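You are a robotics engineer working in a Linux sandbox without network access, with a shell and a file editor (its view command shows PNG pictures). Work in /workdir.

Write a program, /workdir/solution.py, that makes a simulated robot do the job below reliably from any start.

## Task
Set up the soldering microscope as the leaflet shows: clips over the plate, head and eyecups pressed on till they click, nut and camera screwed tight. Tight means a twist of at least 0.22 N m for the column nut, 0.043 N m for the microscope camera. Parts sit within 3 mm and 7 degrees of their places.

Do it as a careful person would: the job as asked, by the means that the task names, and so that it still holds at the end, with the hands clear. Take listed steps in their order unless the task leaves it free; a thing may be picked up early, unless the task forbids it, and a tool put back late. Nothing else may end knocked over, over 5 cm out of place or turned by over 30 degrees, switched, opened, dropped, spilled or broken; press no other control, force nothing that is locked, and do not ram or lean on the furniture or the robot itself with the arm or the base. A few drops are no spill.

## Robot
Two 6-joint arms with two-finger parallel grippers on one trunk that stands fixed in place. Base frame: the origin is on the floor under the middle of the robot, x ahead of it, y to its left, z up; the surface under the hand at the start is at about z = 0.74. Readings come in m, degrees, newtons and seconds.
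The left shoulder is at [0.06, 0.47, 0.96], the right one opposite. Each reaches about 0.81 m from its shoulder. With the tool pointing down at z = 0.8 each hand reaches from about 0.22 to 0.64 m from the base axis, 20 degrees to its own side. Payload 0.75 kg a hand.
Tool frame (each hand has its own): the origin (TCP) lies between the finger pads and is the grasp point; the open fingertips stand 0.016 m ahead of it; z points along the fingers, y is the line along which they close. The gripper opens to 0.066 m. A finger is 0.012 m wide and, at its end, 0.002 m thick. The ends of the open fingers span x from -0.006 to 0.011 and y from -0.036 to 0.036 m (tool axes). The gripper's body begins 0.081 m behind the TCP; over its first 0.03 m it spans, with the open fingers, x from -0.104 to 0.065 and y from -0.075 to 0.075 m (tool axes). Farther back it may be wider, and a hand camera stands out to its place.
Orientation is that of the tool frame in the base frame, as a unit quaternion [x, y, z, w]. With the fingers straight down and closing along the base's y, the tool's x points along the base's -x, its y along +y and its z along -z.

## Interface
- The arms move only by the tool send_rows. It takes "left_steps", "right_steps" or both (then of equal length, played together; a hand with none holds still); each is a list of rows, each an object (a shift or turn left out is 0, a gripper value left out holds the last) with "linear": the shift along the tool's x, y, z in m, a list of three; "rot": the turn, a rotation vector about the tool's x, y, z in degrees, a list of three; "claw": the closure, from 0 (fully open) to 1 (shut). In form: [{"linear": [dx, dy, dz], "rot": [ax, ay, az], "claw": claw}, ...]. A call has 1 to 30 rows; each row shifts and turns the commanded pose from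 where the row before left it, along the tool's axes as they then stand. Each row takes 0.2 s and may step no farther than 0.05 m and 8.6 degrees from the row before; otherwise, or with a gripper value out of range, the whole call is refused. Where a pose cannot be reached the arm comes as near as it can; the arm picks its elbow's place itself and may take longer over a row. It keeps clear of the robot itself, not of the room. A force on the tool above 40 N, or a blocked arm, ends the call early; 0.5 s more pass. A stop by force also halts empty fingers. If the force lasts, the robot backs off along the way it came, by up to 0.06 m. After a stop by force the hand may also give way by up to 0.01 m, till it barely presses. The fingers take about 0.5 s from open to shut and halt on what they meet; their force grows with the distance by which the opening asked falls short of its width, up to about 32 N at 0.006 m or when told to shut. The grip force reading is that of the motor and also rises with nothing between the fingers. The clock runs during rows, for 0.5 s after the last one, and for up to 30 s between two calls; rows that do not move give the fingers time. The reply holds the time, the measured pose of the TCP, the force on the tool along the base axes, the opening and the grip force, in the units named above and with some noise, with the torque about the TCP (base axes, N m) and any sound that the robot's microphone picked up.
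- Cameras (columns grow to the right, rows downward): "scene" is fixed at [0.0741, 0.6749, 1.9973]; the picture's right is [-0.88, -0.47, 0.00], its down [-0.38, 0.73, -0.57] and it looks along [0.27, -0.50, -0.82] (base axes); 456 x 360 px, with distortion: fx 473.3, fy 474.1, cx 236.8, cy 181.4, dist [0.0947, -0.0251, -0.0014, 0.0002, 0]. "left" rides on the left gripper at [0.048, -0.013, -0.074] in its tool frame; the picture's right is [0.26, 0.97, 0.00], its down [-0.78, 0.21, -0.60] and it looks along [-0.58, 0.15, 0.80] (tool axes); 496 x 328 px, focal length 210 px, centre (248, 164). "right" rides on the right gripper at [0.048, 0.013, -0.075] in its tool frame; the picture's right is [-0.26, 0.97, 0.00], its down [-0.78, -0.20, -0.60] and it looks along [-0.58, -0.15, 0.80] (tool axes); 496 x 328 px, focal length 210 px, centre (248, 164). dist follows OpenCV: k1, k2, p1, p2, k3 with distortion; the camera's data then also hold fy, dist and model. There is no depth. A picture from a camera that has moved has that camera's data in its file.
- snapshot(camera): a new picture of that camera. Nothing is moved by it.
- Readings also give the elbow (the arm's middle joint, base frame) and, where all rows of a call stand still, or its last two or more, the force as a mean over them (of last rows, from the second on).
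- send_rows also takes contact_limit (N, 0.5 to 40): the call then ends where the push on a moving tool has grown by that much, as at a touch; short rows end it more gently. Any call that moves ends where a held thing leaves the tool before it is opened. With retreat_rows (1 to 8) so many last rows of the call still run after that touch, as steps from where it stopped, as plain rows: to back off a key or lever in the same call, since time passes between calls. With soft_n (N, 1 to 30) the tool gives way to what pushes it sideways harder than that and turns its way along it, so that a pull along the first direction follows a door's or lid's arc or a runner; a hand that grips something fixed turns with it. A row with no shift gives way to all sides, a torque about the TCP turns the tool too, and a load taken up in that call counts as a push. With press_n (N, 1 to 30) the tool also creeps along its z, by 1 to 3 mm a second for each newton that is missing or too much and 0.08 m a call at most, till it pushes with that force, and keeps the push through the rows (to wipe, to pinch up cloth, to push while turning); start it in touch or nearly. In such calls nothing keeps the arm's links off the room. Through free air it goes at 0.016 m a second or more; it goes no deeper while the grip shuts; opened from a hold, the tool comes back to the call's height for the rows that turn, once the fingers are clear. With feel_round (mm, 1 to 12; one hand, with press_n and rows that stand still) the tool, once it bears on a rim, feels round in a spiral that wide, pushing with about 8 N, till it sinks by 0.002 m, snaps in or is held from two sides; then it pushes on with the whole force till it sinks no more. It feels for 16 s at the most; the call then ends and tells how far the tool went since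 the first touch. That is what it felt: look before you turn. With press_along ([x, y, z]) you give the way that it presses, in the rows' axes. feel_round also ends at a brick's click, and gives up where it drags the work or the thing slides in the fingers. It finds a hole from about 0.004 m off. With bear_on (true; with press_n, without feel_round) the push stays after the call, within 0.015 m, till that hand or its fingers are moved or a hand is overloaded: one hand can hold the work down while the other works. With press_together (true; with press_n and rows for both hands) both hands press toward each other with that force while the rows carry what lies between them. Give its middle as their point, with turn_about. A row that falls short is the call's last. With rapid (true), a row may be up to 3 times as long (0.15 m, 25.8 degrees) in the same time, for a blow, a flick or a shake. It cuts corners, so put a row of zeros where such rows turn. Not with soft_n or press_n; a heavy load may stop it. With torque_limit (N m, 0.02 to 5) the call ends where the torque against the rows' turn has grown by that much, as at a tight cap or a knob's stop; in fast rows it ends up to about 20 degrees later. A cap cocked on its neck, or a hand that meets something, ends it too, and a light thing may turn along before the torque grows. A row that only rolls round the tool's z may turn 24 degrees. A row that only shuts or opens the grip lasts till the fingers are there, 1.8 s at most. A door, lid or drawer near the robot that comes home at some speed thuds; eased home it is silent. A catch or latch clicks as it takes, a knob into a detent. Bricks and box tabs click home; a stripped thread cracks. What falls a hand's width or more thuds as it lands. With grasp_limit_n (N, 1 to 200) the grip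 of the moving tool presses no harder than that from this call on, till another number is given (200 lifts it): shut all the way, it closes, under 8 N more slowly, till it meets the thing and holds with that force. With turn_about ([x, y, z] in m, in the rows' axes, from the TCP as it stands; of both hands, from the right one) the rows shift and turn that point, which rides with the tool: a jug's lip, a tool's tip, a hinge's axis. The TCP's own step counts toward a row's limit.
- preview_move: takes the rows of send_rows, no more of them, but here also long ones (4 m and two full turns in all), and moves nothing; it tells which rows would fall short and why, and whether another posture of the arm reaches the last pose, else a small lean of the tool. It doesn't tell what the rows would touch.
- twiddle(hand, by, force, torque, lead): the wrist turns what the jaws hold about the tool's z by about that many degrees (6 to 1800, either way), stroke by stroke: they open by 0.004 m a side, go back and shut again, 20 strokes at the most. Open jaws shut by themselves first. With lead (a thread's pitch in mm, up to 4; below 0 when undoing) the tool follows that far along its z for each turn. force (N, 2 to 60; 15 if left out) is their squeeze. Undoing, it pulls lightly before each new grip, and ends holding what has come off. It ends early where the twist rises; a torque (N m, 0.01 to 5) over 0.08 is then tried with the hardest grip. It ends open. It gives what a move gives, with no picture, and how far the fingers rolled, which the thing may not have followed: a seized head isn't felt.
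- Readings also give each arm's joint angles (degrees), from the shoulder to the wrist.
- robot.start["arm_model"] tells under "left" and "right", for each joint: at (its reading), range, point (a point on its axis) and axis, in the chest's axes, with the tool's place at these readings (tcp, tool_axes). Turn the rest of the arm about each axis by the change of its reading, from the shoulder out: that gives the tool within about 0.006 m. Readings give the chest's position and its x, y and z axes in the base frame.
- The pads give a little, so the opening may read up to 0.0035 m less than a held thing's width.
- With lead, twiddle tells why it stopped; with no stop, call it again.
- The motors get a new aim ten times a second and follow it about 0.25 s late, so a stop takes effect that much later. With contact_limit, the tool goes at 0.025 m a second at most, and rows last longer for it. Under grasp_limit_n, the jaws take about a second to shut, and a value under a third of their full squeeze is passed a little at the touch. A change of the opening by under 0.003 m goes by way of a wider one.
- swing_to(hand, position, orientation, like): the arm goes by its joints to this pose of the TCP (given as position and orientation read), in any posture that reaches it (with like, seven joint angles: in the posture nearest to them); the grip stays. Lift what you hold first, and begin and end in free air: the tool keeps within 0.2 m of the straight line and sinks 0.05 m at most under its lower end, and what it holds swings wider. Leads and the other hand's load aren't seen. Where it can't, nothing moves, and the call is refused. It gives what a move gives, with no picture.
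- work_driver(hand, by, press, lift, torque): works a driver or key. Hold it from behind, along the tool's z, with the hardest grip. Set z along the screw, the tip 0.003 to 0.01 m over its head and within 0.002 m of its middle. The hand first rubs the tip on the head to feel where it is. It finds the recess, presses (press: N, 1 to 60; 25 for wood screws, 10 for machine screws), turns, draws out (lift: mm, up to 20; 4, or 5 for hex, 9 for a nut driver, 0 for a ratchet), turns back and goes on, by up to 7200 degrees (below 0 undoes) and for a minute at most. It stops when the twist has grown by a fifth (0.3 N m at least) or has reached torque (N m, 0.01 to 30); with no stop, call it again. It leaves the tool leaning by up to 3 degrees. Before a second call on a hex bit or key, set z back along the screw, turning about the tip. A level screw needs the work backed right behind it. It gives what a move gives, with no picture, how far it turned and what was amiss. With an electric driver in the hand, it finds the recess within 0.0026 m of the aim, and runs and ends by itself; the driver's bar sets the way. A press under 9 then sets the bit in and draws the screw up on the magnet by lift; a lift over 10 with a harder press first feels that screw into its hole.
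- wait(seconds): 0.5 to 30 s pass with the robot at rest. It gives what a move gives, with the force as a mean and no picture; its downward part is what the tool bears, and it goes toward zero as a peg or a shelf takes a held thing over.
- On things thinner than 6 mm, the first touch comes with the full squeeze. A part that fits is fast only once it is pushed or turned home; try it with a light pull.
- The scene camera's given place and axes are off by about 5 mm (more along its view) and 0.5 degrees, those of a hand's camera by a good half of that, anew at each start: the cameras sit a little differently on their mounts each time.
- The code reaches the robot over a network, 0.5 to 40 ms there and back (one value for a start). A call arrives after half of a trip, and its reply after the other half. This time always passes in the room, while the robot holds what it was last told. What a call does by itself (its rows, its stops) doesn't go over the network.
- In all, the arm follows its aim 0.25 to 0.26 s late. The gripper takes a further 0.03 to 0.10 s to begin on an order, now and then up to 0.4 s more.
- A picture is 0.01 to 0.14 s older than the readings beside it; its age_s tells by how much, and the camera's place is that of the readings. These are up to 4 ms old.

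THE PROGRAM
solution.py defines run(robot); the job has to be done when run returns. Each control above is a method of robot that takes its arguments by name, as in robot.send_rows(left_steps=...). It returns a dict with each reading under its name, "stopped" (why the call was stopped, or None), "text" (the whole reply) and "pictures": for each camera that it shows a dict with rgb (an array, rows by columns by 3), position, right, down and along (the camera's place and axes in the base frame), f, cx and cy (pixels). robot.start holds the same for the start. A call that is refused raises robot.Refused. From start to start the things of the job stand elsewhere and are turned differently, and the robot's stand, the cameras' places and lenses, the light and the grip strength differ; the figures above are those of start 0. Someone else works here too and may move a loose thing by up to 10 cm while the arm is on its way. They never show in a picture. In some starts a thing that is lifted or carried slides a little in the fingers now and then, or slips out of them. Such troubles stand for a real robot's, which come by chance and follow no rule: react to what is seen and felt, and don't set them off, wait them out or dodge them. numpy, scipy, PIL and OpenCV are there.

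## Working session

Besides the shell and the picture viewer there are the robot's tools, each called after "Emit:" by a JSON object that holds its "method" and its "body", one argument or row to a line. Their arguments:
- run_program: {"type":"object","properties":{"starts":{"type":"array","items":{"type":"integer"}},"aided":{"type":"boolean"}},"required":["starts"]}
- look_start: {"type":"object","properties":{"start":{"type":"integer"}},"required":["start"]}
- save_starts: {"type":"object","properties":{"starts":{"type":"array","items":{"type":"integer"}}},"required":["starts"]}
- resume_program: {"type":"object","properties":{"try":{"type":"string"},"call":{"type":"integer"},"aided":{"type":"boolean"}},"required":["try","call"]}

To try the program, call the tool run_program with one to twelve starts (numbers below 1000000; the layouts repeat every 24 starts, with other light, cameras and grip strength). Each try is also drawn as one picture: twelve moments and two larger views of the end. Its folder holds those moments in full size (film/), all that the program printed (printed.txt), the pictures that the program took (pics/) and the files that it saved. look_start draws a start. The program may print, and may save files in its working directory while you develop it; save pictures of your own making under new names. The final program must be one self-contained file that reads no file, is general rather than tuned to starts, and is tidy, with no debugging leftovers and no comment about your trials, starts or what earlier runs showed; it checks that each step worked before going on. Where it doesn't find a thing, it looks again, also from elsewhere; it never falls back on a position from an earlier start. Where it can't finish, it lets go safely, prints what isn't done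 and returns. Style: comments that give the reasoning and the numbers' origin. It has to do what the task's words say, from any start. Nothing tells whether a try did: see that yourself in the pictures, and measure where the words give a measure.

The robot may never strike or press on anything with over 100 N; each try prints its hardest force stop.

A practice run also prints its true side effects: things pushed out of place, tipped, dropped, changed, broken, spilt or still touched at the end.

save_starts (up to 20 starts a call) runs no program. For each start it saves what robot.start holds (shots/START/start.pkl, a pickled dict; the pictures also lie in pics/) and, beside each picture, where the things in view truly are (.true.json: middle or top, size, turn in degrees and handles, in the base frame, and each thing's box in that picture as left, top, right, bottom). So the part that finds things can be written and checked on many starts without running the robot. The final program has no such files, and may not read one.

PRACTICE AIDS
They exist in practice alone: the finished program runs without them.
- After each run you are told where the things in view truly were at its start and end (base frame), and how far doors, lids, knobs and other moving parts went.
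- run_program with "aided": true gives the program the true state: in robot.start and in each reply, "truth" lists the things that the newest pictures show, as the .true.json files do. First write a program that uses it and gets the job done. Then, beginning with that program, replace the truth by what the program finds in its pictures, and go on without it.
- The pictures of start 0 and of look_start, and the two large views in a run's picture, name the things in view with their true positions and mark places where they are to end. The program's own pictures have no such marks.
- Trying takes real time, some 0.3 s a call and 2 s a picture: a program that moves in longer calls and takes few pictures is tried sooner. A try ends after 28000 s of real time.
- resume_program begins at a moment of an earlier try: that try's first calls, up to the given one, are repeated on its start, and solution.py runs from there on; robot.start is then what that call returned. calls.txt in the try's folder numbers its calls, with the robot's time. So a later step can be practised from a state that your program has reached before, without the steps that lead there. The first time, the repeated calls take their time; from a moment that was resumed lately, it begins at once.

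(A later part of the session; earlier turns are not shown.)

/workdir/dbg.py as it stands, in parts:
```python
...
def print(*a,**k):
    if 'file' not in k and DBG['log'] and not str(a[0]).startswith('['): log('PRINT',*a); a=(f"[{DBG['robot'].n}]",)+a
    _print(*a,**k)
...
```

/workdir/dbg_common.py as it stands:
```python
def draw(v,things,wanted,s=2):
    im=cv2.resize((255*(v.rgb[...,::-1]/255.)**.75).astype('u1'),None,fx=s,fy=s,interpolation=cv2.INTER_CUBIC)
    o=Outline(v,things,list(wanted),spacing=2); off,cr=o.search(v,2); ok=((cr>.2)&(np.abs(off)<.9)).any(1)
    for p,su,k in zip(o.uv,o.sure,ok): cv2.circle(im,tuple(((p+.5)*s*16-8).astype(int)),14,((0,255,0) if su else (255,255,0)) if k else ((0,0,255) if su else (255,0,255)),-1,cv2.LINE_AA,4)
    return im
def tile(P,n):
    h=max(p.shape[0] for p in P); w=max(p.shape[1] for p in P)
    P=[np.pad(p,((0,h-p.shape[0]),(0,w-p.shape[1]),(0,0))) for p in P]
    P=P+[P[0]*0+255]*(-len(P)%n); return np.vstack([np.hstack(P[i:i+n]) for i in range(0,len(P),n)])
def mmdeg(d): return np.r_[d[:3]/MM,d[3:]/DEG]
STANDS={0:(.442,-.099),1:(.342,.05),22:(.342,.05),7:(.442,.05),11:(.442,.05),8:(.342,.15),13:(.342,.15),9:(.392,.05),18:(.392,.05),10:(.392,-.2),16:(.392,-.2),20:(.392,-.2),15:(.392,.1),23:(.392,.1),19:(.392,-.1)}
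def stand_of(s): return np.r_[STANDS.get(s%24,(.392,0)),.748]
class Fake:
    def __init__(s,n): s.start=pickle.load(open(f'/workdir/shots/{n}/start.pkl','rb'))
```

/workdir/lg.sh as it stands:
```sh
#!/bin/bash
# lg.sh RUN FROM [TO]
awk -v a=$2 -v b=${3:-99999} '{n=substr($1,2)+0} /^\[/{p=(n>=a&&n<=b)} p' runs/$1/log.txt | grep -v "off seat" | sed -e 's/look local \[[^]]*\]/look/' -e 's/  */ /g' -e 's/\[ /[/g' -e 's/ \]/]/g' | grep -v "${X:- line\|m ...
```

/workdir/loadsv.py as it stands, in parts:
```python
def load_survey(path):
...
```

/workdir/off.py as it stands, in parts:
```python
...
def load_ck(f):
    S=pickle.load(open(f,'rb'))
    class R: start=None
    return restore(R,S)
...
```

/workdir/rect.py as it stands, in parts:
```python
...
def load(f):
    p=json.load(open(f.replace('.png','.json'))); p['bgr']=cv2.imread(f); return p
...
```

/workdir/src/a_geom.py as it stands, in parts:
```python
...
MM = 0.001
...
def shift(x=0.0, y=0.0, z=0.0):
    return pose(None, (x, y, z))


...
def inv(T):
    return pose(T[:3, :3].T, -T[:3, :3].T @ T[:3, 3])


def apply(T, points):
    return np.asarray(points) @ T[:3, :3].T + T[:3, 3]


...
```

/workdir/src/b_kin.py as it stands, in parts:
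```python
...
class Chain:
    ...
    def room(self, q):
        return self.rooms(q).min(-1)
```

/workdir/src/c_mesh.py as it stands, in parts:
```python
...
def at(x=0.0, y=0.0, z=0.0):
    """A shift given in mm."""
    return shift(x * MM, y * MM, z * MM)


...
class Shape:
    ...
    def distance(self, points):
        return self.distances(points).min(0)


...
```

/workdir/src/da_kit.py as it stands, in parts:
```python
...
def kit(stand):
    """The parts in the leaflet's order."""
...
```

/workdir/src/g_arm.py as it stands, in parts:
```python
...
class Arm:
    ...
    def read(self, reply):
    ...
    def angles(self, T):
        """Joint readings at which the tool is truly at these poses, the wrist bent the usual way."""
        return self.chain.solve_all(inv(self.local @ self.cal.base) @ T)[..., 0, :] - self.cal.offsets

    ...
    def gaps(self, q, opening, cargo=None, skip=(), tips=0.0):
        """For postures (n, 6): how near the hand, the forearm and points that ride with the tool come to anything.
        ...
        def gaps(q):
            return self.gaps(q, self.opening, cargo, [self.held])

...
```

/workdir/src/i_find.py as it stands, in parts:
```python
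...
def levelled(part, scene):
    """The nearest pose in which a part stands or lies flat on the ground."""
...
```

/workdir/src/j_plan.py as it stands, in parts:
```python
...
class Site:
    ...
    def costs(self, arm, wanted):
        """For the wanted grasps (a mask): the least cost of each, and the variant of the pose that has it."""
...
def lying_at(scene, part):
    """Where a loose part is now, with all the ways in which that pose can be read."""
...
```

```bash
cd /workdir && cat lib.py loadsv.py rs.py off.py | head -80; grep "PLAN\|PRINT" runs/049_start15/log.txt | head -30
```

```text
import glob,pickle,sys,json,os
for f in sorted(glob.glob('/workdir/src/*.py')): exec(compile(open(f).read(),f,'exec'))
np.set_printoptions(precision=2,suppress=True,linewidth=200)
exec(open('/workdir/dbg_common.py').read())
def load_survey(path):
    D=pickle.load(open(path,'rb'))
    class R: start=D['start']
    sc=Scene(np.round(R.start['chest position'],2)); sc.set_board(D['board']); sc.leaflet=Thing(LEAFLET,D['leaflet'],'leaflet')
    arms={s:Arm(R,s,sc) for s in ('left','right')}; views=[]
    def mk(e):
        v=View.__new__(View); v.f,v.centre,v.rgb,v.T=e['f'],e['centre'],e['rgb'],e['T']; v.size=np.array(v.rgb.shape[1::-1]); v.near=[]; v.info=None; v.prior=v.T.copy(); return v
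    for s in arms: arms[s].cal.set(D['cal'][s])
    for e in D['views']:
        v=mk(e); v.arm=a=arms[e['side']]; v.q=e['q']; v.near=[Thing(finger_shape(.066),inv(a.cal.mount),'fingers')]; views.append(v)
    return sc,list(arms.values()),views,mk(D['scene']),D
# rebuild the survey views of a whole try
from off import *
def survey_views(run):
    ck=sorted(glob.glob(f'runs/{run}/ck_*.pkl'),key=lambda s:int(s.split('_')[-1][:-4]))[0]; n=int(ck.split('_')[-1][:-4])
    job=load_ck(ck); sc=job.scene; views=[]
    for f in sorted(glob.glob(f'runs/{run}/pics/*_left.json')+glob.glob(f'runs/{run}/pics/*_right.json'),key=lambda f:int(os.path.basename(f).split('_')[0])):
        k=int(os.path.basename(f).split('_')[0])
        if not 0<k<=n: continue
        p=json.load(open(f)); p['rgb']=cv2.imread(f[:-4]+'png')[...,::-1]; v=View(p); a=sc.arms['right' in f]
        Q=a.chain.solve_all(v.T@inv(a.cal.given)); v.arm=a; v.q=Q[0]; v.n=k
        if np.isnan(v.q).any(): continue
        v.near=[Thing(finger_shape(.066),inv(a.cal.mount),'fingers')]; a.expect(v); v.info=None; views.append(v)
    return job,views
def true_place(job,s,c): return apply(job.scene.board.T,np.array(c)-stand_of(s)-[0,.001,0])
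from lib import *
import pickle,glob
_d=open('/workdir/dbg.py').read(); exec(_d[_d.index('def restore'):_d.index('def start_no')])
def load_ck(f):
    S=pickle.load(open(f,'rb'))
    class R: start=None
    return restore(R,S)
def obs(run):
    f=open(glob.glob(f'/workdir/runs/{run}_*')[0]+'/obs.pkl','rb'); O=[]
    while True:
        try: O.append(pickle.load(f))
        except EOFError: return O
[90] PLAN stage plate left cost 1.9 lean 0 final True 1s
[115] PLAN stage clip left cost 4.3 lean -90 final False 3s
[140] PLAN stage clip left cost 5.6 lean 45 final True 0s
[166] PLAN stage clip left cost 5.9 lean 75 final False 5s
[175] PRINT Trying again: the left arm was stopped: stopped in row 3 (left hand): the force on the tool passed its limit at 41 N (the readings are from after the stop); the commanded pose is now the measured one.
[177] PLAN stage clip left cost 14.2 lean -50 final False 8s
[187] PRINT Trying again: the left arm was stopped: stopped in row 4 (left hand): the force on the tool passed its limit at 42 N (the readings are from after the stop); the commanded pose is now the measured one.
[189] PLAN stage clip left cost 16.9 lean -50 final False 5s
[200] PRINT Trying again: the left arm was stopped: stopped in row 3 (left hand): the force on the tool passed its limit at 48 N (the readings are from after the stop); the commanded pose is now the measured one.
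[235] PLAN stage clip left cost 8.1 lean 75 final False 8s
[243] PRINT Trying again: the left arm was stopped: stopped in row 3 (left hand): the force on the tool passed its limit at 52 N (the readings are from after the stop); the commanded pose is now the measured one.
[245] PLAN stage clip left cost 9.2 lean -60 final False 10s
[255] PRINT Trying again: the left arm was stopped: stopped in row 3 (left hand): the force on the tool passed its limit at 46 N (the readings are from after the stop); the commanded pose is now the measured one.
[257] PLAN stage clip left cost 8.5 lean 60 final False 11s
[267] PRINT Trying again: the left arm was stopped: stopped in row 3 (left hand): the force on the tool passed its limit at 48 N (the readings are from after the stop); the commanded pose is now the measured one.
[301] PLAN stage clip left cost 6.4 lean 60 final False 12s
[311] PRINT Trying again: the left arm was stopped: stopped in row 3 (left hand): the force on the tool passed its limit at 43 N (the readings are from after the stop); the commanded pose is now the measured one.
[313] PLAN stage clip left cost 8.1 lean 75 final False 16s
[323] PRINT Trying again: the left arm was stopped: stopped in row 3 (left hand): the force on the tool passed its limit at 47 N (the readings are from after the stop); the commanded pose is now the measured one.
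[325] PLAN stage clip left cost 10.3 lean 60 final False 18s
[335] PRINT Trying again: the left arm was stopped: stopped in row 3 (left hand): the force on the tool passed its limit at 40 N (the readings are from after the stop); the commanded pose is now the measured one.
[369] PLAN stage clip left cost 12.1 lean -60 final False 18s
[378] PRINT Trying again: the left arm was stopped: stopped in row 3 (left hand): the force on the tool passed its limit at 50 N (the readings are from after the stop); the commanded pose is now the measured one.
[380] PLAN stage clip left cost 8.6 lean -75 final False 22s
[389] PRINT Trying again: the left arm was stopped: stopped in row 3 (left hand): the force on the tool passed its limit at 42 N (the readings are from after the stop); the commanded pose is now the measured one.
[391] PLAN stage clip left cost 8.3 lean 75 final False 27s
[401] PRINT Trying again: the left arm was stopped: stopped in row 3 (left hand): the force on the tool passed its limit at 42 N (the readings are from after the stop); the commanded pose is now the measured one.
[441] PLAN stage clip left cost 11.0 lean 75 final False 40s
[451] PRINT Trying again: the left arm was stopped: stopped in row 3 (left hand): the force on the tool passed its limit at 45 N (the readings are from after the stop); the commanded pose is now the measured one.
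[453] PLAN stage clip left cost 9.9 lean 60 final False 38s
```

```bash
cd /workdir && cat > t40.py <<'E'
exec(open('lib.py').read()); exec(open('loadsv.py').read())
s=15
sc,arms,views,sv,D=load_survey(f'sv/{s}.pkl'); sc.arms=arms; rng=np.random.default_rng(0)
parts=kit(sc.stand)
for p,(n,T) in zip(parts,pickle.load(open(f'sv/{s}_parts.pkl','rb'))): p.T=T
sc.parts=list(parts)
for k in (1,2):
    p=parts[k]; B=inv(sc.board.T)@p.T
    print(k,B[:3,3]/MM,B[:3,2],B[:3,0], 'head',apply(B,[0,0,.027])/MM,'pin',apply(B,[0,0,.009])/MM)
    for q in parts:
        if q is not p:
            g=q.shape.distance(apply(inv(q.T)@p.T,p.skin)).min()
            if g<.06: print('   near',q.name,g/MM)
    for name,T in (('as',p.T),('lev',levelled(p,sc))):
        p.T=T; here=lying_at(sc,p); own=np.array([g.cost for g in p.grasps])
        for a in arms:
            c=here.costs(a,own<np.inf)[0]+own
            print(name,a.side,[(r,np.round(np.sort(c[[g.rank==r for g in p.grasps]])[:3],1)) for r in (0,1)])
E
python t40.py; grep -c . runs/049_start15/log.txt; grep "CHECKPOINT" runs/049_start15/log.txt | head -4
```

```text
1 [ 70.4  161.61   6.41] [0.84 0.53 0.  ] [ 0.53 -0.84 -0.03] head [ 93.21 176.05   6.41] pin [ 78.   166.43   6.41]
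   near focus arm 20.538584933223895
   near red collar 11.81725948345071
as left [(0, array([5.3, 6.2, inf])), (1, array([4.2, 4.2, 4.8]))]
as right [(0, array([inf, inf, inf])), (1, array([inf, inf, inf]))]
lev left [(0, array([5.5, 6. , inf])), (1, array([4.3, 4.3, 4.6]))]
lev right [(0, array([inf, inf, inf])), (1, array([inf, inf, inf]))]
2 [-178.83  342.15   -1.14] [1.   0.07 0.  ] [ 0.07 -0.99 -0.08] head [-151.9   344.1    -1.13] pin [-169.85  342.8    -1.14]
as left [(0, array([inf, inf, inf])), (1, array([inf, inf, inf]))]
as right [(0, array([inf, inf, inf])), (1, array([inf, inf, inf]))]
lev left [(0, array([inf, inf, inf])), (1, array([inf, inf, inf]))]
lev right [(0, array([inf, inf, inf])), (1, array([inf, inf, inf]))]
759
[90] CHECKPOINT survey real 329s cpu 112s
[115] CHECKPOINT stage plate real 378s cpu 116s
[166] CHECKPOINT stage clip real 451s cpu 125s
[544] CHECKPOINT stage clip real 1477s cpu 478s
```

```bash
cd /workdir && cat src/d_shapes.py src/b_kin.py; ls t3*.py; tail -20 t34.py
```

```text
# The kit, in mm, as measured in close pictures. Each part stands as it will when mounted, x away
# from the robot, its origin on its axis at its lowest point; the stand and the board share theirs.
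TABLE = Shape(block(400, 600, -40, -8, TABLE_BLUE, at(205)))
BOARD = Shape(prism([(0, 0, 0, -8, BROWN), (145, 380, 0, -8, BROWN), (145, 380, 0, 0, GREY), (0, 0, 0, 0, GREY)]))
HOLDERS = Shape(*[tube(12, 15.5, 0, 11.2, BLACK, at(-105, y)) for y in (-150, -215, -280)],
                tube(18.1, 21.4, 0, 13.2, BLACK, at(90, -160)),
                *[tube(2.8, 6.4, 0, 11.5, BLACK, at(-70, y)) for y in (255, 305)])
STAND = Shape(block(110, 80, 0, 12.7, WHITE, corner=12, bevel=2), block(104.1, 74.1, 10, 19.8, WHITE),
              tube(30.4, 34, 18, 22.2, BLACK, at(-40)),
              *[rod(2.7, 18, 19.85, HOLE, at(-15, y), sides=16) for y in (50, -50)],
              block(20.8, 20.8, 18, 33.8, WHITE, at(65), corner=3, bevel=0.8),
              block(10.9, 10.9, 30, 170, STEEL, at(65), corner=1, bevel=1.5),
              rod(3.8, 165, 184.5, STEEL, at(65), sides=20))
LEAFLET = Shape(block(1, 210, 0, 297, WHITE, turn(EY, 30)))
PLATE = Shape(lathe([(0, 0, BLUE), (28.8, 0, BLUE), (30, 1.2, BLUE), (30, 9.4, BLUE), (29.4, 10, BLUE), (0, 10, BLUE)]))
POST = (lathe([(0, 0, STEEL), (1.5, 0, STEEL), (2.4, 1.2, STEEL), (2.4, 22, STEEL), (0, 22, STEEL)], sides=20),
        rod(6.5, 18.8, 32, STEEL, bevel=1, sides=24))
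LEAF = block(21, 3.4, 19.4, 20.2, STEEL, at(21))
CLIP = Shape(*POST, LEAF)
SPACER = Shape(sleeve(11.5, 17, 75, BLACK, 3, 0.5, 1.5))
ARM = Shape(sleeve(11.3, 22.3, 50, WHITE, 3, 0.8, 1.2), block(17.1, 18.9, 0, 43.3, WHITE, at(-38.3), 3, 1.5),
            *[rod(16.4, 19.4, 34.7, BLACK, at(-38, 0, 23.7) @ turn(EX, a), bevel=1) for a in (90, -90)],
            block(12, 16, 0, 13.35, WHITE, at(-66)), tube(24.2, 33.1, 0, 13.4, WHITE, at(-105), 1.5),
            *[block(4.2, 2.5, 10, 29.3, WHITE, at(-67.6, y)) for y in (7.3, -7.3)])
COLLAR = Shape(sleeve(11.6, 17.1, 12.2, RED, 3.6, 0.8, 1.5))
NUT = Shape(lathe([(4.1, 0, BLACK), (16.7, 0, BLACK), (16.7, 3, BLACK), (18.6, 3, BLACK), (18.6, 16.7, BLACK),
                   (4.1, 16.7, BLACK), (4.1, 0, BLACK)]))
LIGHT = Shape(tube(17.9, 23.6, 0, 20, BLACK), tube(17.9, 29.4, 20, 28.8, YELLOW, lead=1.5))
BARREL = (rod(17, 0, 35, BLACK), rod(28.2, 34.2, 80.4, WHITE, bevel=1), rod(28.5, 51.6, 69.6, BLACK),
          lathe([(0, 78, STEEL), (17.4, 78, STEEL), (17.4, 88.6, STEEL), (16.4, 89.6, STEEL), (12.9, 89.6, GLASS), (0, 89.6, GLASS)]))
KEY = block(8, 3.7, 34.5, 43.2, BLACK, at(32.6))
ZOOM = Shape(*BARREL, KEY)
POINTERS = {CLIP: (Shape(*POST), Shape(LEAF)), ZOOM: (Shape(*BARREL), Shape(KEY))}      # round bodies and what sticks out of them
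EYE_TUBES = [at(-31.8, y, 65.1) @ turn(EY, -30) for y in (31, -31)]          # their mouths
HEAD = Shape(tube(17.8, 26.6, 0, 12, BLACK), block(25.9, 47, 11, 36.4, WHITE, corner=8.3, bevel=1.5),
             tube(12, 14.8, 33, 58.4, STEEL, at(11), 1.4),
             *[solid for T in EYE_TUBES
               for solid in (tube(12, 14.8, -20.8, 0, BLACK, T, 1.2), rod(14.8, -42, -20.8, WHITE, T))])
SHANK = lathe([(0, 0, STEEL), (10.6, 0, STEEL), (11.6, 1, STEEL), (11.6, 22, STEEL), (0, 22, STEEL)])
EYEPIECE = Shape(SHANK, rod(14.9, 21, 42.9, BLACK, bevel=0.7), rod(12.2, 40, 50, BLACK, bevel=1))
CUP = Shape(lathe([(12.6, 0, GREEN), (15.8, 0, GREEN), (17.8, 15, GREEN), (14.1, 15.7, GREEN), (12.6, 15.7, GREEN),
                   (12.6, 0, GREEN)]))
ADAPTER = Shape(SHANK, rod(14.9, 21, 50.4, NAVY, bevel=0.7),
                lathe([(0, 48, STEEL), (12.1, 48, STEEL), (12.1, 55.6, STEEL), (11.4, 56.3, STEEL), (7.9, 56.3, GLASS),
                       (0, 56.3, GLASS)]))
CAMERA = Shape(tube(12.7, 15.9, 0, 9.7, STEEL), block(19.6, 19.6, 8.8, 41.8, RED, corner=2.9, bevel=0.8))

# The robot's own cross beam with the arms' feet and the camera's mast, in the chest's axes.
TRUNK = Shape(block(120, 610, -190, -125, BLACK, at(50)), rod(30, -125, 1000, BLACK, at(-30), sides=8),
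              *[rod(75, -125, 40, BLACK, at(60, y), sides=8) for y in (470, -470)])

# A finger's sections in tool axes, mm: z, least and greatest x, inner and outer y beyond half the opening.
FINGER_SECTIONS = np.array([(-76, -24, 24, 6, 27), (-50, -25, 31, 5.5, 27), (-36, -19.5, 21, 4.6, 23),
                            (16.2, -1.6, 8.5, 0, 1.6)])


def finger_corners(sections, opening, grown=0.0):
    """Both fingers' corners in mm: (finger, section, corner, 3)."""
    z, x0, x1, y0, y1 = (sections + np.array([0, -1, 1, -1, 1]) * grown).T
    one = np.stack([np.c_[x, y + opening / MM / 2, z] for x, y in ((x1, y1), (x0, y1), (x0, y0), (x1, y0))], 1)
    return np.array([one, one[:, ::-1] * [1, -1, 1]])


def finger_shape(opening):
    """What the fingers hide from the hand's camera, with a small allowance."""
    solids = []
    for rings in finger_corners(FINGER_SECTIONS, opening, 0.7):
        caps = rings[[0, -1]].mean(1, keepdims=True).repeat(4, 1) + [0, 0, 0.7]
        solids.append(Solid(np.concatenate([caps[:1], rings, caps[1:]]), [FINGER] * (len(rings) + 1)))
    return Shape(*solids)


@functools.lru_cache(maxsize=200)
def hand_balls(opening):
    """The gripper as balls (x, y, z, radius) in tool axes, in m."""
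    heights = [16.2, 13, 9, 4, -2, -9, -17, -26, -36, -44, -52, -64]
    sections = np.array([[np.interp(z, FINGER_SECTIONS[:, 0], column) for column in FINGER_SECTIONS.T] for z in heights])
    corners = finger_corners(sections, opening)
    fingers = np.concatenate([corners, (corners[:, :, [0, 2]] + corners[:, :, [1, 3]]) / 2], 2).reshape(-1, 3)
    bracket = apply(turn(EY, 25), grid((-14, 0, 14), (-17, 0, 17), (-6, 6))) + [-89, 0, -111]
    groups = [(fingers, 0), (grid((-17, 0, 17), np.linspace(-66, 66, 9), [-86]), 12),
              (grid([55], (-13, 13), [-80]), 13), (bracket, 10), (grid((-55, -35), [0], [-115]), 20),
              (grid([-8], [0], (-125, -150, -175, -200)), 34)]
    return np.vstack([np.c_[points, np.full(len(points), radius)] for points, radius in groups]) * MM

# ---------------------------------------------------------------- the arms' geometry

class Chain:
    """One arm as six turning joints. Angles are radians about +z, +y, +y, +z, +y, +z of the
    arm stretched upward, in which posture the tool's axes are those of the base."""

    AXES = np.array([EZ, EY, EY, EZ, EY, EZ])
    MOVING = [0, 1, 3, 4, 5, 6]                 # the readings' third joint is a dummy

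    def __init__(self, model, chest):
        points = np.array(model["point"], float)[self.MOVING]
        axes = unit(np.array(model["axis"], float)[self.MOVING])
        at = np.array(model["at"], float)[self.MOVING] * DEG
        undo, self.points, self.signs = np.eye(4), np.zeros((6, 3)), np.zeros(6)
        for j in range(6):
            self.points[j] = apply(undo, points[j]) + chest
            self.signs[j] = np.sign(undo[:3, :3] @ axes[j] @ self.AXES[j])
            R = rot(-axes[j] * at[j])
            undo = undo @ pose(R, points[j] - R @ points[j])
        self.tcp = apply(undo, model["tcp"]) + chest
        self.shoulder = self.points[1].copy()
        self.points[:, 1] = self.tcp[1] = self.shoulder[1]
        self.points[3:, 0] = self.tcp[0] = self.points[2, 0]
        self.limits = np.sort(np.array(model["range"], float)[self.MOVING] * DEG * self.signs[:, None])
        upper = self.points[2] - self.shoulder
        self.upper, self.crank = np.linalg.norm(upper), np.arctan2(upper[0], upper[2])
        self.limits[2, 0] = self.crank + 8 * DEG            # a stretched elbow counts as a stop
        self.fore = self.points[4, 2] - self.points[2, 2]
        self.hand = self.tcp[2] - self.points[4, 2]

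    def frames(self, q):
        """For angles (..., 6): the tool's pose, and each joint's point and axis."""
        R, p = np.eye(3), np.zeros(3)
        points, axes = np.zeros(q.shape + (3,)), np.zeros(q.shape + (3,))
        for j, axis in enumerate(self.AXES):
            points[..., j, :], axes[..., j, :] = R @ self.points[j] + p, R @ axis
            K, angle = np.cross(np.eye(3), axis), q[..., j, None, None]
            R = R @ (np.eye(3) + np.sin(angle) * K + (1 - np.cos(angle)) * (K @ K))
            p = points[..., j, :] - R @ self.points[j]
        return poses(R, R @ self.tcp + p), points, axes

    def forward(self, q):
        return self.frames(q)[0]

    def jacobian(self, q, point=None):
        """Shift of a point that rides with the tool (else the TCP), and the tool's turn, per radian of each joint."""
        T, points, axes = self.frames(q)
        point = T[..., :3, 3] if point is None else point
        return np.concatenate([np.cross(axes, point[..., None, :] - points), axes], -1).swapaxes(-1, -2)

    def weight(self, q):
        """Gravity's torque on each joint, for link masses (kg) typical of an arm of this size."""
        T, points, axes = self.frames(q)
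        shoulder, elbow, wrist = (points[..., j, :] for j in (1, 2, 4))
        links = [(0.8, (shoulder + elbow) / 2, 1), (0.75, elbow + 0.6 * (wrist - elbow), 3),
                 (0.8, (T @ [-0.02, 0, -0.125, 1])[..., :3], 5)]
        return sum((np.cross(centre[..., None, :] - points, -9.81 * mass * EZ) * axes).sum(-1) * (np.arange(6) <= last)
                   for mass, centre, last in links)

    def solve_all(self, T):
        """Elbow-up angles for poses (..., 4, 4), for both wrist postures: (..., 2, 6), NaN out of reach."""
        w = T[..., :3, 3] - self.hand * T[..., :3, 2] - self.shoulder
        waist, out, far = np.arctan2(w[..., 1], w[..., 0]), np.hypot(w[..., 0], w[..., 1]), np.linalg.norm(w, axis=-1)
        with np.errstate(invalid="ignore"):
            bend = np.arccos((far ** 2 - self.upper ** 2 - self.fore ** 2) / (2 * self.upper * self.fore))
        lift = np.arctan2(out, w[..., 2]) - np.arctan2(self.fore * np.sin(bend), self.upper + self.fore * np.cos(bend))
        c, s, cp, sp = np.cos(waist), np.sin(waist), np.cos(lift + bend), np.sin(lift + bend)
        fore = np.stack([np.stack([c * cp, s * cp, -sp], -1), np.stack([-s, c, 0 * c], -1),
                         np.stack([c * sp, s * sp, cp], -1)], -2)
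        M = fore @ T[..., :3, :3]
        pitch = np.arccos(np.clip(M[..., 2, 2], -1, 1))
        return np.stack([np.stack([waist, lift - self.crank, bend + self.crank,
                                   np.arctan2(k * M[..., 1, 2], k * M[..., 0, 2]), k * pitch,
                                   np.arctan2(k * M[..., 2, 1], -k * M[..., 2, 0])], -1) for k in (1, -1)], -2)

    def solve(self, T, near):
        """The angles for one pose that lie nearest to the given ones, or None."""
        both = self.solve_all(T)
        if np.isnan(both).any():
            return None
        return both[np.abs(both - near).sum(1).argmin()]

    def rooms(self, q):
        """Degrees left to each joint's nearer stop."""
        return np.nan_to_num(np.degrees(np.minimum(q - self.limits[:, 0], self.limits[:, 1] - q)), nan=-99)

    def room(self, q):
        return self.rooms(q).min(-1)
t3.py
t30.py
t31.py
t32.py
t33.py
t34.py
t35.py
t36.py
t37.py
t38.py
t39.py
import sys
from off import *
src=open('vo.py').read(); sys.argv=['x','047_start8']; g={'__name__':'x'}; exec(src,g)
sc=g['sc']; a=sc.arms[0]
for o in g['O']:
    if o['n'] in(94,96,105,107,209,207):
        v,_=g['setup'](o); T=v.T@inv(o['mount']); q=a.angles(T); print(o['n'],T[:3,3],T[:3,2],T[:3,0],q/DEG)
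        for back in (0,20):
            q=a.angles(T@at(z=back)); B=hand_balls(.066); P=apply(T@at(z=back),B[:,:3]); d=sc.trunk.shape.distance(apply(inv(sc.trunk.T),P))-B[:,3]; k=d.argmin()
            F,J,_=a.chain.frames(q[None]); print('   ',back,q/DEG,'trunk',d[k],B[k]/MM,P[k]); 
        print(J[0])
sys.argv=['x','047_start7']; g={'__name__':'x'}; exec(src,g)
for o in g['O']:
    if o['n']==151:
        v,_=g['setup'](o); cv2.imwrite('v/a.jpg',cv2.resize((255*np.clip(v.rgb[115:165,220:285,::-1]/180.,0,1)**.6).astype('u1'),None,fx=12,fy=12,interpolation=cv2.INTER_CUBIC))
```

```bash
cd /workdir && tail -15 t39.py; cat > t40.py <<'E'
from off import *
for f in ('runs/049_start15/ck_166.pkl',):
    job=load_ck(f); sc=job.scene; arms=sc.arms
    p=job.kit[2] if not job.kit[2].mounted else job.kit[1]; B=inv(sc.board.T)@p.T
    print(B[:3,3]/MM,B[:3,2],B[:3,0], 'head',apply(B,[0,0,.027])/MM,'pin',apply(B,[0,0,.009])/MM, p.T[:3,3])
    for name,T in (('as',p.T),('lev',levelled(p,sc))):
        p.T=T; here=lying_at(sc,p); own=np.array([g.cost for g in p.grasps])
        for a in arms[:1]:
            c=here.costs(a,own<np.inf)[0]+own
            print(name,a.side,[(r,np.round(np.sort(c[[g.rank==r for g in p.grasps]])[:3],1)) for r in (0,1)])
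            tools=np.array([p.T@g.T for g in p.grasps]); q=a.angles(np.array([tools,tools@at(z=-45),shift(z=.025)@tools])); room=a.room(q).min(0)
            ok=np.flatnonzero((room>3)&(tools[:,2,2]<.1))
            gap=a.gaps(q[0,ok],.022,skip=[p],tips=2*MM)
            for k in np.argsort(-gap)[:12]: g=p.grasps[ok[k]]; print(g.rank,g.lean,tools[ok[k],:3,2],tools[ok[k],:3,1],gap[k]/MM,room[ok[k]],a.gaps(q[1:,ok[k]],.022,skip=[p],tips=2*MM)/MM, c[ok[k]])
E
python t40.py
```

```text
from rs import *
for run in sys.argv[1:]:
    job,views=survey_views(run); sc=job.scene; z=job.kit[8]
    for vs in (views[:22],views):
        a=key_votes(z,best_views(vs,z,8),sc)
        print(run,f"best {wrap(2*a.argmax(),360):.0f} {a.max():.2f} at0 {a[0]:.2f}",''.join('#' if x>.6 else '+' if x>.2 else ' ' if x>-.2 else '.' for x in np.roll(a,90)))
[-178.46  338.75   -1.58] [ 1.    0.09 -0.  ] [ 0.09 -0.99 -0.07] head [-151.56  341.08   -1.6 ] pin [-169.49  339.52   -1.59] [0.19 0.44 0.75]
as left [(0, array([inf, inf, inf])), (1, array([inf, inf, inf]))]
0 60 [-0.49 -0.21 -0.85] [-0.07  0.98 -0.19] 1.890190813823911 42.59281321525308 [30.   23.08] inf
0 -60 [-0.49 -0.21 -0.85] [ 0.07 -0.98  0.19] 1.7214639901955708 5.025374612697699 [30.   22.49] inf
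0 75 [-0.26  0.04 -0.96] [-0.08  0.99  0.07] 1.7167230324857674 26.771020104883682 [30.   22.05] inf
0 -60 [-0.5   0.02 -0.86] [ 0.08 -0.99 -0.07] 0.9545778161300644 5.792271030570493 [30.   23.75] inf
0 -45 [-0.71 -0.01 -0.7 ] [ 0.08 -0.99 -0.07] 0.48049383106710253 3.585066498447102 [16.58 23.17] inf
0 -50 [-0.65  0.   -0.76] [ 0.08 -0.99 -0.07] 0.15448647327237497 4.158484991184683 [28.22 23.31] inf
0 -50 [-0.63 -0.2  -0.75] [ 0.07 -0.98  0.19] 0.0603338311162549 3.82696628836675 [30.   22.16] inf
0 75 [-0.28  0.29 -0.91] [-0.07  0.94  0.32] -0.2136691647398603 33.9822670620826 [30.  16.4] inf
0 -60 [-0.52  0.24 -0.82] [ 0.07 -0.94 -0.32] -0.25623774559191403 25.556865888295956 [26.72 20.8 ] inf
0 -40 [-0.77 -0.02 -0.64] [ 0.08 -0.99 -0.07] -0.40617752597560397 3.126190012519637 [ 4.62 17.39] inf
0 75 [-0.24 -0.21 -0.95] [-0.07  0.98 -0.19] -0.5802543384748927 26.20837978196454 [30.   17.01] inf
0 -75 [-0.28  0.29 -0.91] [ 0.07 -0.94 -0.32] -0.7569797992260652 33.737089184592165 [30.   14.47] inf
lev left [(0, array([inf, inf, inf])), (1, array([inf, inf, inf]))]
0 60 [-0.49 -0.2  -0.85] [-0.07  0.98 -0.19] 2.042749315899539 42.5303960575144 [30.   23.21] inf
0 -60 [-0.49 -0.2  -0.85] [ 0.07 -0.98  0.19] 1.7194956303868414 4.720589409014777 [30.   22.62] inf
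0 75 [-0.26  0.05 -0.96] [-0.08  0.99  0.07] 1.7149281465205117 26.798216274125444 [30. 22.] inf
0 -60 [-0.5   0.02 -0.86] [ 0.08 -0.99 -0.07] 0.9929543278827113 6.129358250108776 [30.   23.79] inf
0 -45 [-0.71 -0.   -0.71] [ 0.08 -0.99 -0.07] 0.47844662456242304 3.854788529097628 [16.72 23.21] inf
0 -50 [-0.63 -0.19 -0.75] [ 0.07 -0.98  0.19] 0.24189019517062427 3.561084006721727 [30.   22.28] inf
0 -50 [-0.64  0.   -0.76] [ 0.08 -0.99 -0.07] 0.15571533235685028 4.445683426848409 [28.34 23.35] inf
0 75 [-0.28  0.29 -0.91] [-0.07  0.94  0.33] -0.21593352668730637 34.092467637193636 [30.   16.27] inf
0 -60 [-0.52  0.24 -0.82] [ 0.07 -0.94 -0.33] -0.25941031228940425 25.845197998669196 [26.25 20.85] inf
0 -40 [-0.77 -0.01 -0.64] [ 0.08 -0.99 -0.07] -0.38150907896283837 3.3819986755452653 [ 4.77 17.44] inf
0 75 [-0.24 -0.2  -0.95] [-0.07  0.98 -0.19] -0.5491593472303664 26.122661597452733 [30.   17.14] inf
0 -75 [-0.28  0.29 -0.91] [ 0.07 -0.94 -0.33] -0.7593217492807003 33.84755855428832 [30.  14.7] inf
```

```bash
cd /workdir && cat > t40.py <<'E'
from off import *
for f in ('runs/049_start15/ck_166.pkl',):
    job=load_ck(f); sc=job.scene; arms=sc.arms
    p=job.kit[2] if not job.kit[2].mounted else job.kit[1]; B=inv(sc.board.T)@p.T
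    print(sc.board.T[:3,3], sc.trunk.T[:3,3])
    p.T=levelled(p,sc); a=arms[0]
    tools=np.array([p.T@g.T for g in p.grasps]); q=a.angles(np.array([tools,tools@at(z=-45),shift(z=.025)@tools])); room=a.room(q).min(0)
    for r in (0,1):
        ok=np.flatnonzero((room>3)&(tools[:,2,2]<.1)&np.array([g.rank==r for g in p.grasps]))
        gap=a.gaps(q[0,ok],.022,skip=[p],tips=2*MM)
        for k in np.argsort(-gap)[:8]:
            g=p.grasps[ok[k]]; qq=q[0,ok[k]][None]
            print(g.rank,g.lean,tools[ok[k],:3,2],tools[ok[k],:3,1],f'{gap[k]/MM:.1f} {room[ok[k]]:.0f}',[ (t.name,round(float(a.gaps(qq,.022,skip=[x for x in sc.things if x is not t],tips=2*MM)[0]/MM),1)) for t in (sc.table,sc.board,sc.trunk)])
E
python t40.py; sed -n '/^\[5[0-4][0-9]\]/p' runs/049_start15/log.txt | grep "PLAN\|PRINT" | cut -c1-150; ./lg.sh 049_start15 166 178
```

```text
[0.37 0.1  0.75] [-0.   -0.    0.96]
0 60 [-0.49 -0.2  -0.85] [-0.07  0.98 -0.19] 2.0 43 [('table', 5.7), ('board', 2.0), ('trunk', 30.0)]
0 -60 [-0.49 -0.2  -0.85] [ 0.07 -0.98  0.19] 1.7 5 [('table', 5.3), ('board', 1.7), ('trunk', 28.9)]
0 75 [-0.26  0.05 -0.96] [-0.08  0.99  0.07] 1.7 27 [('table', 8.0), ('board', 1.7), ('trunk', 3.8)]
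0 -60 [-0.5   0.02 -0.86] [ 0.08 -0.99 -0.07] 1.0 6 [('table', 6.7), ('board', 1.0), ('trunk', 30.0)]
0 -45 [-0.71 -0.   -0.71] [ 0.08 -0.99 -0.07] 0.5 4 [('table', 6.0), ('board', 0.5), ('trunk', 30.0)]
0 -50 [-0.63 -0.19 -0.75] [ 0.07 -0.98  0.19] 0.2 4 [('table', 4.7), ('board', 0.2), ('trunk', 30.0)]
0 -50 [-0.64  0.   -0.76] [ 0.08 -0.99 -0.07] 0.2 4 [('table', 6.2), ('board', 0.2), ('trunk', 30.0)]
0 75 [-0.28  0.29 -0.91] [-0.07  0.94  0.33] -0.2 34 [('table', 5.0), ('board', -0.2), ('trunk', 3.3)]
1 75 [-0.26  0.05 -0.96] [-0.08  0.99  0.07] -9.2 25 [('table', 7.5), ('board', 12.2), ('trunk', -9.2)]
1 -75 [-0.21 -0.65 -0.73] [ 0.06 -0.75  0.66] -19.5 31 [('table', 1.0), ('board', 7.0), ('trunk', -19.5)]
1 -75 [-0.26  0.05 -0.96] [ 0.08 -0.99 -0.07] -21.1 12 [('table', 7.3), ('board', 13.1), ('trunk', -21.1)]
1 90 [-0.01  0.07 -1.  ] [-0.08  0.99  0.07] -21.4 7 [('table', 8.6), ('board', 17.1), ('trunk', -21.4)]
1 75 [-0.23 -0.44 -0.87] [-0.07  0.9  -0.44] -23.1 29 [('table', 3.3), ('board', 9.7), ('trunk', -23.1)]
1 90 [ 0.01 -0.19 -0.98] [-0.07  0.98 -0.19] -24.5 7 [('table', 7.1), ('board', 18.3), ('trunk', -24.5)]
1 75 [-0.21 -0.65 -0.73] [-0.06  0.75 -0.66] -24.7 32 [('table', 1.1), ('board', 4.5), ('trunk', -24.7)]
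1 -90 [-0.02  0.32 -0.95] [ 0.07 -0.94 -0.33] -25.5 20 [('table', 5.5), ('board', 14.1), ('trunk', -25.5)]
[518] PLAN stage clip left cost 0.1 lean 0 final True 1s
[544] PLAN long spacer left cost 2.4 lean 30 final True 0s
[166] look stand [0.2 -0.1 0.] 0.74 | stage clip 0.75/95 d[-0.7 0.5 -0.7 2.4 1.4 -0.9] truth-me [-5.4 1.9 2.3] tilt 1/3
[166] settle stage clip [2.1 -0.1 3.2 -1.]
[166] CHECKPOINT stage clip real 451s cpu 125s
[166] PLAN stage clip left cost 5.9 lean 75 final False 5s
[169] grip 66.0 -> 65.9 0.1 [0. 0.5 -0.1 0. 0.1 0.2]
[170] look stand [0.2 -0.1 0.] 0.00 | stage clip 0.79/143 d[-0.3 1.7 -0. 0.4 -1.8 -0.8] truth-me [0.5 -0.9 -0.6] tilt 90/88
[172] look stand [0.2 -0.1 0.] 0.00 | stage clip 0.79/310 d[-0. 0.2 -0.6 1. -1.9 -0.1] truth-me [0.5 -1.1 -0.3] tilt 90/86
[173] grip 37.0 -> 36.5 0.1 [-0.2 0. -0.1 -0. 0. -0.1]
[175] REPLY send_rows stopped in row 3 (left hand): the force on the tool passed its limit at 41 N (the readings are from after the stop); the commanded pose is now the measured one {}
[175] PRINT Trying again: the left arm was stopped: stopped in row 3 (left hand): the force on the tool passed its limit at 41 N (the readings are from after the stop); the commanded pose is now the m
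[177] PLAN stage clip left cost 14.2 lean -50 final False 8s
```

```bash
cd /workdir && X="mass" ./lg.sh 049_start15 166 176 | cut -c1-170; echo ...; X="mass" ./lg.sh 049_start15 455 518 | grep -v "REPLY" | cut -c1-170 | tail -50; python vo.py 049_start15 170 172
```

```text
[166] look stand [0.2 -0.1 0.] 0.74 | stage clip 0.75/95 d[-0.7 0.5 -0.7 2.4 1.4 -0.9] truth-me [-5.4 1.9 2.3] tilt 1/3
[166] settle stage clip [2.1 -0.1 3.2 -1.]
[166] CHECKPOINT stage clip real 451s cpu 125s
[166] PLAN stage clip left cost 5.9 lean 75 final False 5s
[169] grip 66.0 -> 65.9 0.1 [0. 0.5 -0.1 0. 0.1 0.2]
[170] look stand [0.2 -0.1 0.] 0.00 | stage clip 0.79/143 d[-0.3 1.7 -0. 0.4 -1.8 -0.8] truth-me [0.5 -0.9 -0.6] tilt 90/88
[171] line 25 miss [-0.1 0.8 0.2 -0.1 0.2 0.3] F [2.1 0. 4.]
[172] look stand [0.2 -0.1 0.] 0.00 | stage clip 0.79/310 d[-0. 0.2 -0.6 1. -1.9 -0.1] truth-me [0.5 -1.1 -0.3] tilt 90/86
[173] grip 37.0 -> 36.5 0.1 [-0.2 0. -0.1 -0. 0. -0.1]
[174] line 12 miss [0.9 -0.6 0.6 -0.1 -0.1 -0.5] F [2. -0.7 3.5]
[175] REPLY send_rows stopped in row 3 (left hand): the force on the tool passed its limit at 41 N (the readings are from after the stop); the commanded pose is now the m
[175] PRINT Trying again: the left arm was stopped: stopped in row 3 (left hand): the force on the tool passed its limit at 41 N (the readings are from after the stop); t
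[176] line 12 miss [3.2 -1.4 1.7 -0.2 -0.6 0.4] F [-2.1 0.2 -6.3]
...
[470] line 25 miss [1.1 0.9 -0.7 0.1 -0.2 0.3] F [3.2 0.5 2.9]
[471] look stand [-0. -0.2 0.] 0.00 | stage clip 0.83/303 d[-0.2 -0.2 -1.3 0.9 -2.6 -0.1] truth-me [1.2 -2.8 -1.] tilt 90/97
[472] grip 25.0 -> 24.8 0.1 [0.6 0.3 -0.6 -0. -0.1 -0.1]
[473] line 13 miss [1.7 0.8 1.5 0.1 -0.5 -0.1] F [6.7 2.1 3.4]
[474] line 2 miss [-1.1 -0.1 -1. 0.1 -0. -0.3] F [-2.1 -0.6 2.1]
[475] line 7 miss [-0.8 0.6 1.4 -0. 0.4 0.4] F [4.1 3.8 18.4]
[476] line 2 miss [-0.7 0.7 1.3 0.2 0.2 0.6] F [-1.8 4.9 27.3]
[477] grip 0.0 -> 11.8 25.4 [-0.1 0.4 -0. 0. 0.1 -0.4]
[478] line 30 miss [-1.8 -0.6 -3.1 -0.1 0.2 -0.4] F [4.3 -0.2 -5.2]
[479] look stand [-0. -0.2 0.] 0.00 | held 0.81/167 d[1.2 0.1 0.3 0.8 -6.4 -1.4] truth-me [0.6 0.5 1.1] tilt 87/91
[483] look stand [-0. -0.2 0.] 0.00 | held 0.79/170 d[0.6 0. -0.8 0.4 -0. -0.2] truth-me [-0.5 -0.9 -0.6] tilt 85/90
[484] line 14 miss [-0.3 1. 1.1 0.1 -0.5 0.2] F [3.3 -0.2 3.4]
[485] look stand [-0. -0.2 0.] 0.00 | held 0.82/171 d[0. -0. -0.1 0.1 0. 0.] truth-me [-0.7 -1.1 -0.] tilt 85/91
[486] line 7 miss [1.4 -0.8 -1. -0.3 -0.2 0.1] F [-7.6 0.2 3.2]
[487] line 8 miss [2.2 -0.8 2.6 -0.2 -0.5 0.2] F [-0.1 -0.5 5.6]
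[487] touch() h 13.4 -> 0.3 off [2.3 -0.8 -0.2 -0.5 0.2] F [-0.1 -0.5 5.6]
[487] enter() h 13.4 -> 0.3 off [2.3 -0.8 -0.2 -0.5 0.2] F [-0.1 -0.5 5.6]
[488] line 4 miss [2.2 -0.8 3.1 -0.1 -0.4 0.1] F [4.2 -0.7 4.4]
[489] look stand [-0. -0.2 0.] 0.00 | held 0.81/171 d[0. 0. -0.1 -0. 0.1 0.1] truth-me [-0.1 -1. -0.] tilt 85/90
[489] lower() h 0.3 -> 0.5 off [2.1 -1.1 -0.1 -0.5 -0.] F [4.2 -0.7 4.4]
[490] grip 25.0 -> 25.3 0.1 [-1.5 2.1 0.4 0.1 0.2 0.3]
[491] line 12 miss [-2. -0.9 -3.3 -0. 0.7 -0.] F [5.9 -0.3 -6.]
[492] line 30 miss [-1.4 -2.6 -2.8 -0.1 0.7 -0.4] F [8.1 0.1 -5.3]
[493] look stand [-0. -0.2 0.] 0.00 | stage clip 0.79/144 d[-0.3 1.2 0.7 0.8 -2. -0.9] truth-me [-0.9 -0.6 -1.1] tilt 90/93
[493] PLAN stage clip left cost 7.4 lean -50 final False 4s
[496] grip 66.0 -> 65.7 0.1 [0.1 -0.3 0. 0.1 -0.1 -0.1]
[497] look stand [-0. -0.2 0.] 0.00 | stage clip 0.82/117 d[-0.1 0.6 -0.9 -1.4 0.8 0.6] truth-me [-0.8 -0.9 -0.3] tilt 90/91
[498] line 26 miss [-0.4 0.1 -0.2 0.1 -0. -0.3] F [-6. -1.4 2.8]
[499] look stand [-0. -0.2 0.] 0.00 | stage clip 0.80/256 d[0.2 0.1 -0.1 -0.4 0. -0.2] truth-me [-1. -1.1 -0.1] tilt 90/91
[500] grip 25.0 -> 25.8 0.1 [-0.3 0.2 -0.3 -0.3 0.3 0.3]
[501] line 12 miss [-0.7 -0.2 -0.7 -0.3 0.3 0.8] F [-6. -1.3 4.2]
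[502] line 8 miss [-0.4 -0.5 1.3 -0.2 -0.3 0.3] F [-11.4 -2.8 10.7]
[503] grip 0.0 -> 11.7 26.4 [0.5 0.1 0.2 0. 0. -0.1]
[504] line 30 miss [-1. -0.1 -2.9 0. 0.3 -0.3] F [6.4 0. -6.8]
[505] look stand [-0. -0.2 0.] 0.00 | held 0.81/103 d[0.1 0.2 -0.9 -0.3 0.4 1.4] truth-me [-1.1 -0.9 -0.4] tilt 89/90
[508] look stand [-0. 0. 0.] 0.74 | held 0.86/102 d[-0.4 -0. 0.6 0.1 0.6 -0.1] truth-me [-0.3 0.4 0.9] tilt 0/0
[509] line 11 miss [0.3 -0.4 -0.8 0. -0.1 -0.4] F [-5. 3.7 4.]
[510] look stand [0. 0.1 0.] 0.72 | held 0.79/103 d[-0.1 0. 0.1 -0. -0.1 -0.] truth-me [0.6 0.2 2.1] tilt 0/0
[511] line 5 miss [0.6 0.3 -0.9 -0.1 -0.2 -0.2] F [2.3 -0.9 3.6]
[512] line 8 miss [-0.3 -0.7 0.9 -0. 0.2 0.3] F [-3.9 5.3 3.3]
[512] touch() h 17.5 -> 4.8 off [-0.3 -0.7 -0. 0.2 0.3] F [-3.9 5.3 3.3]
[512] enter() h 17.5 -> 4.8 off [-0.3 -0.7 -0. 0.2 0.3] F [-3.9 5.3 3.3]
[513] line 8 miss [0.6 -1.1 2.3 -0.4 0.1 0.2] F [-5.5 4.8 6.3]
[514] look stand [-0. 0.1 0.] 0.84 | held 0.75/103 d[-0.1 0. -0.1 -0.7 -1.1 0.3] truth-me [-0.5 -0.8 1.9] tilt 1/1
[514] lower() h 4.8 -> -0.3 off [0.3 -0.3 0.6 0.6 -0.5] F [-5.5 4.8 6.3]
[515] grip 29.0 -> 28.6 0.0 [0.3 0.1 -0.1 0.1 0.2 0.3]
[516] line 12 miss [-0.8 -0.3 -3. 0. 0.6 0.4] F [3.8 -5.4 -7.]
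[517] line 30 miss [-0.4 0.1 -2.1 -0. 0.8 0.3] F [4.2 -5.5 -6.8]
[518] look stand [0.1 0.1 0.1] 0.82 | stage clip 0.76/117 d[-0. 0.3 0.9 0.1 -5.1 -0.] truth-me [-0.1 -0. 1.5] tilt 5/5
[518] PLAN stage clip left cost 0.1 lean 0 final True 1s
```

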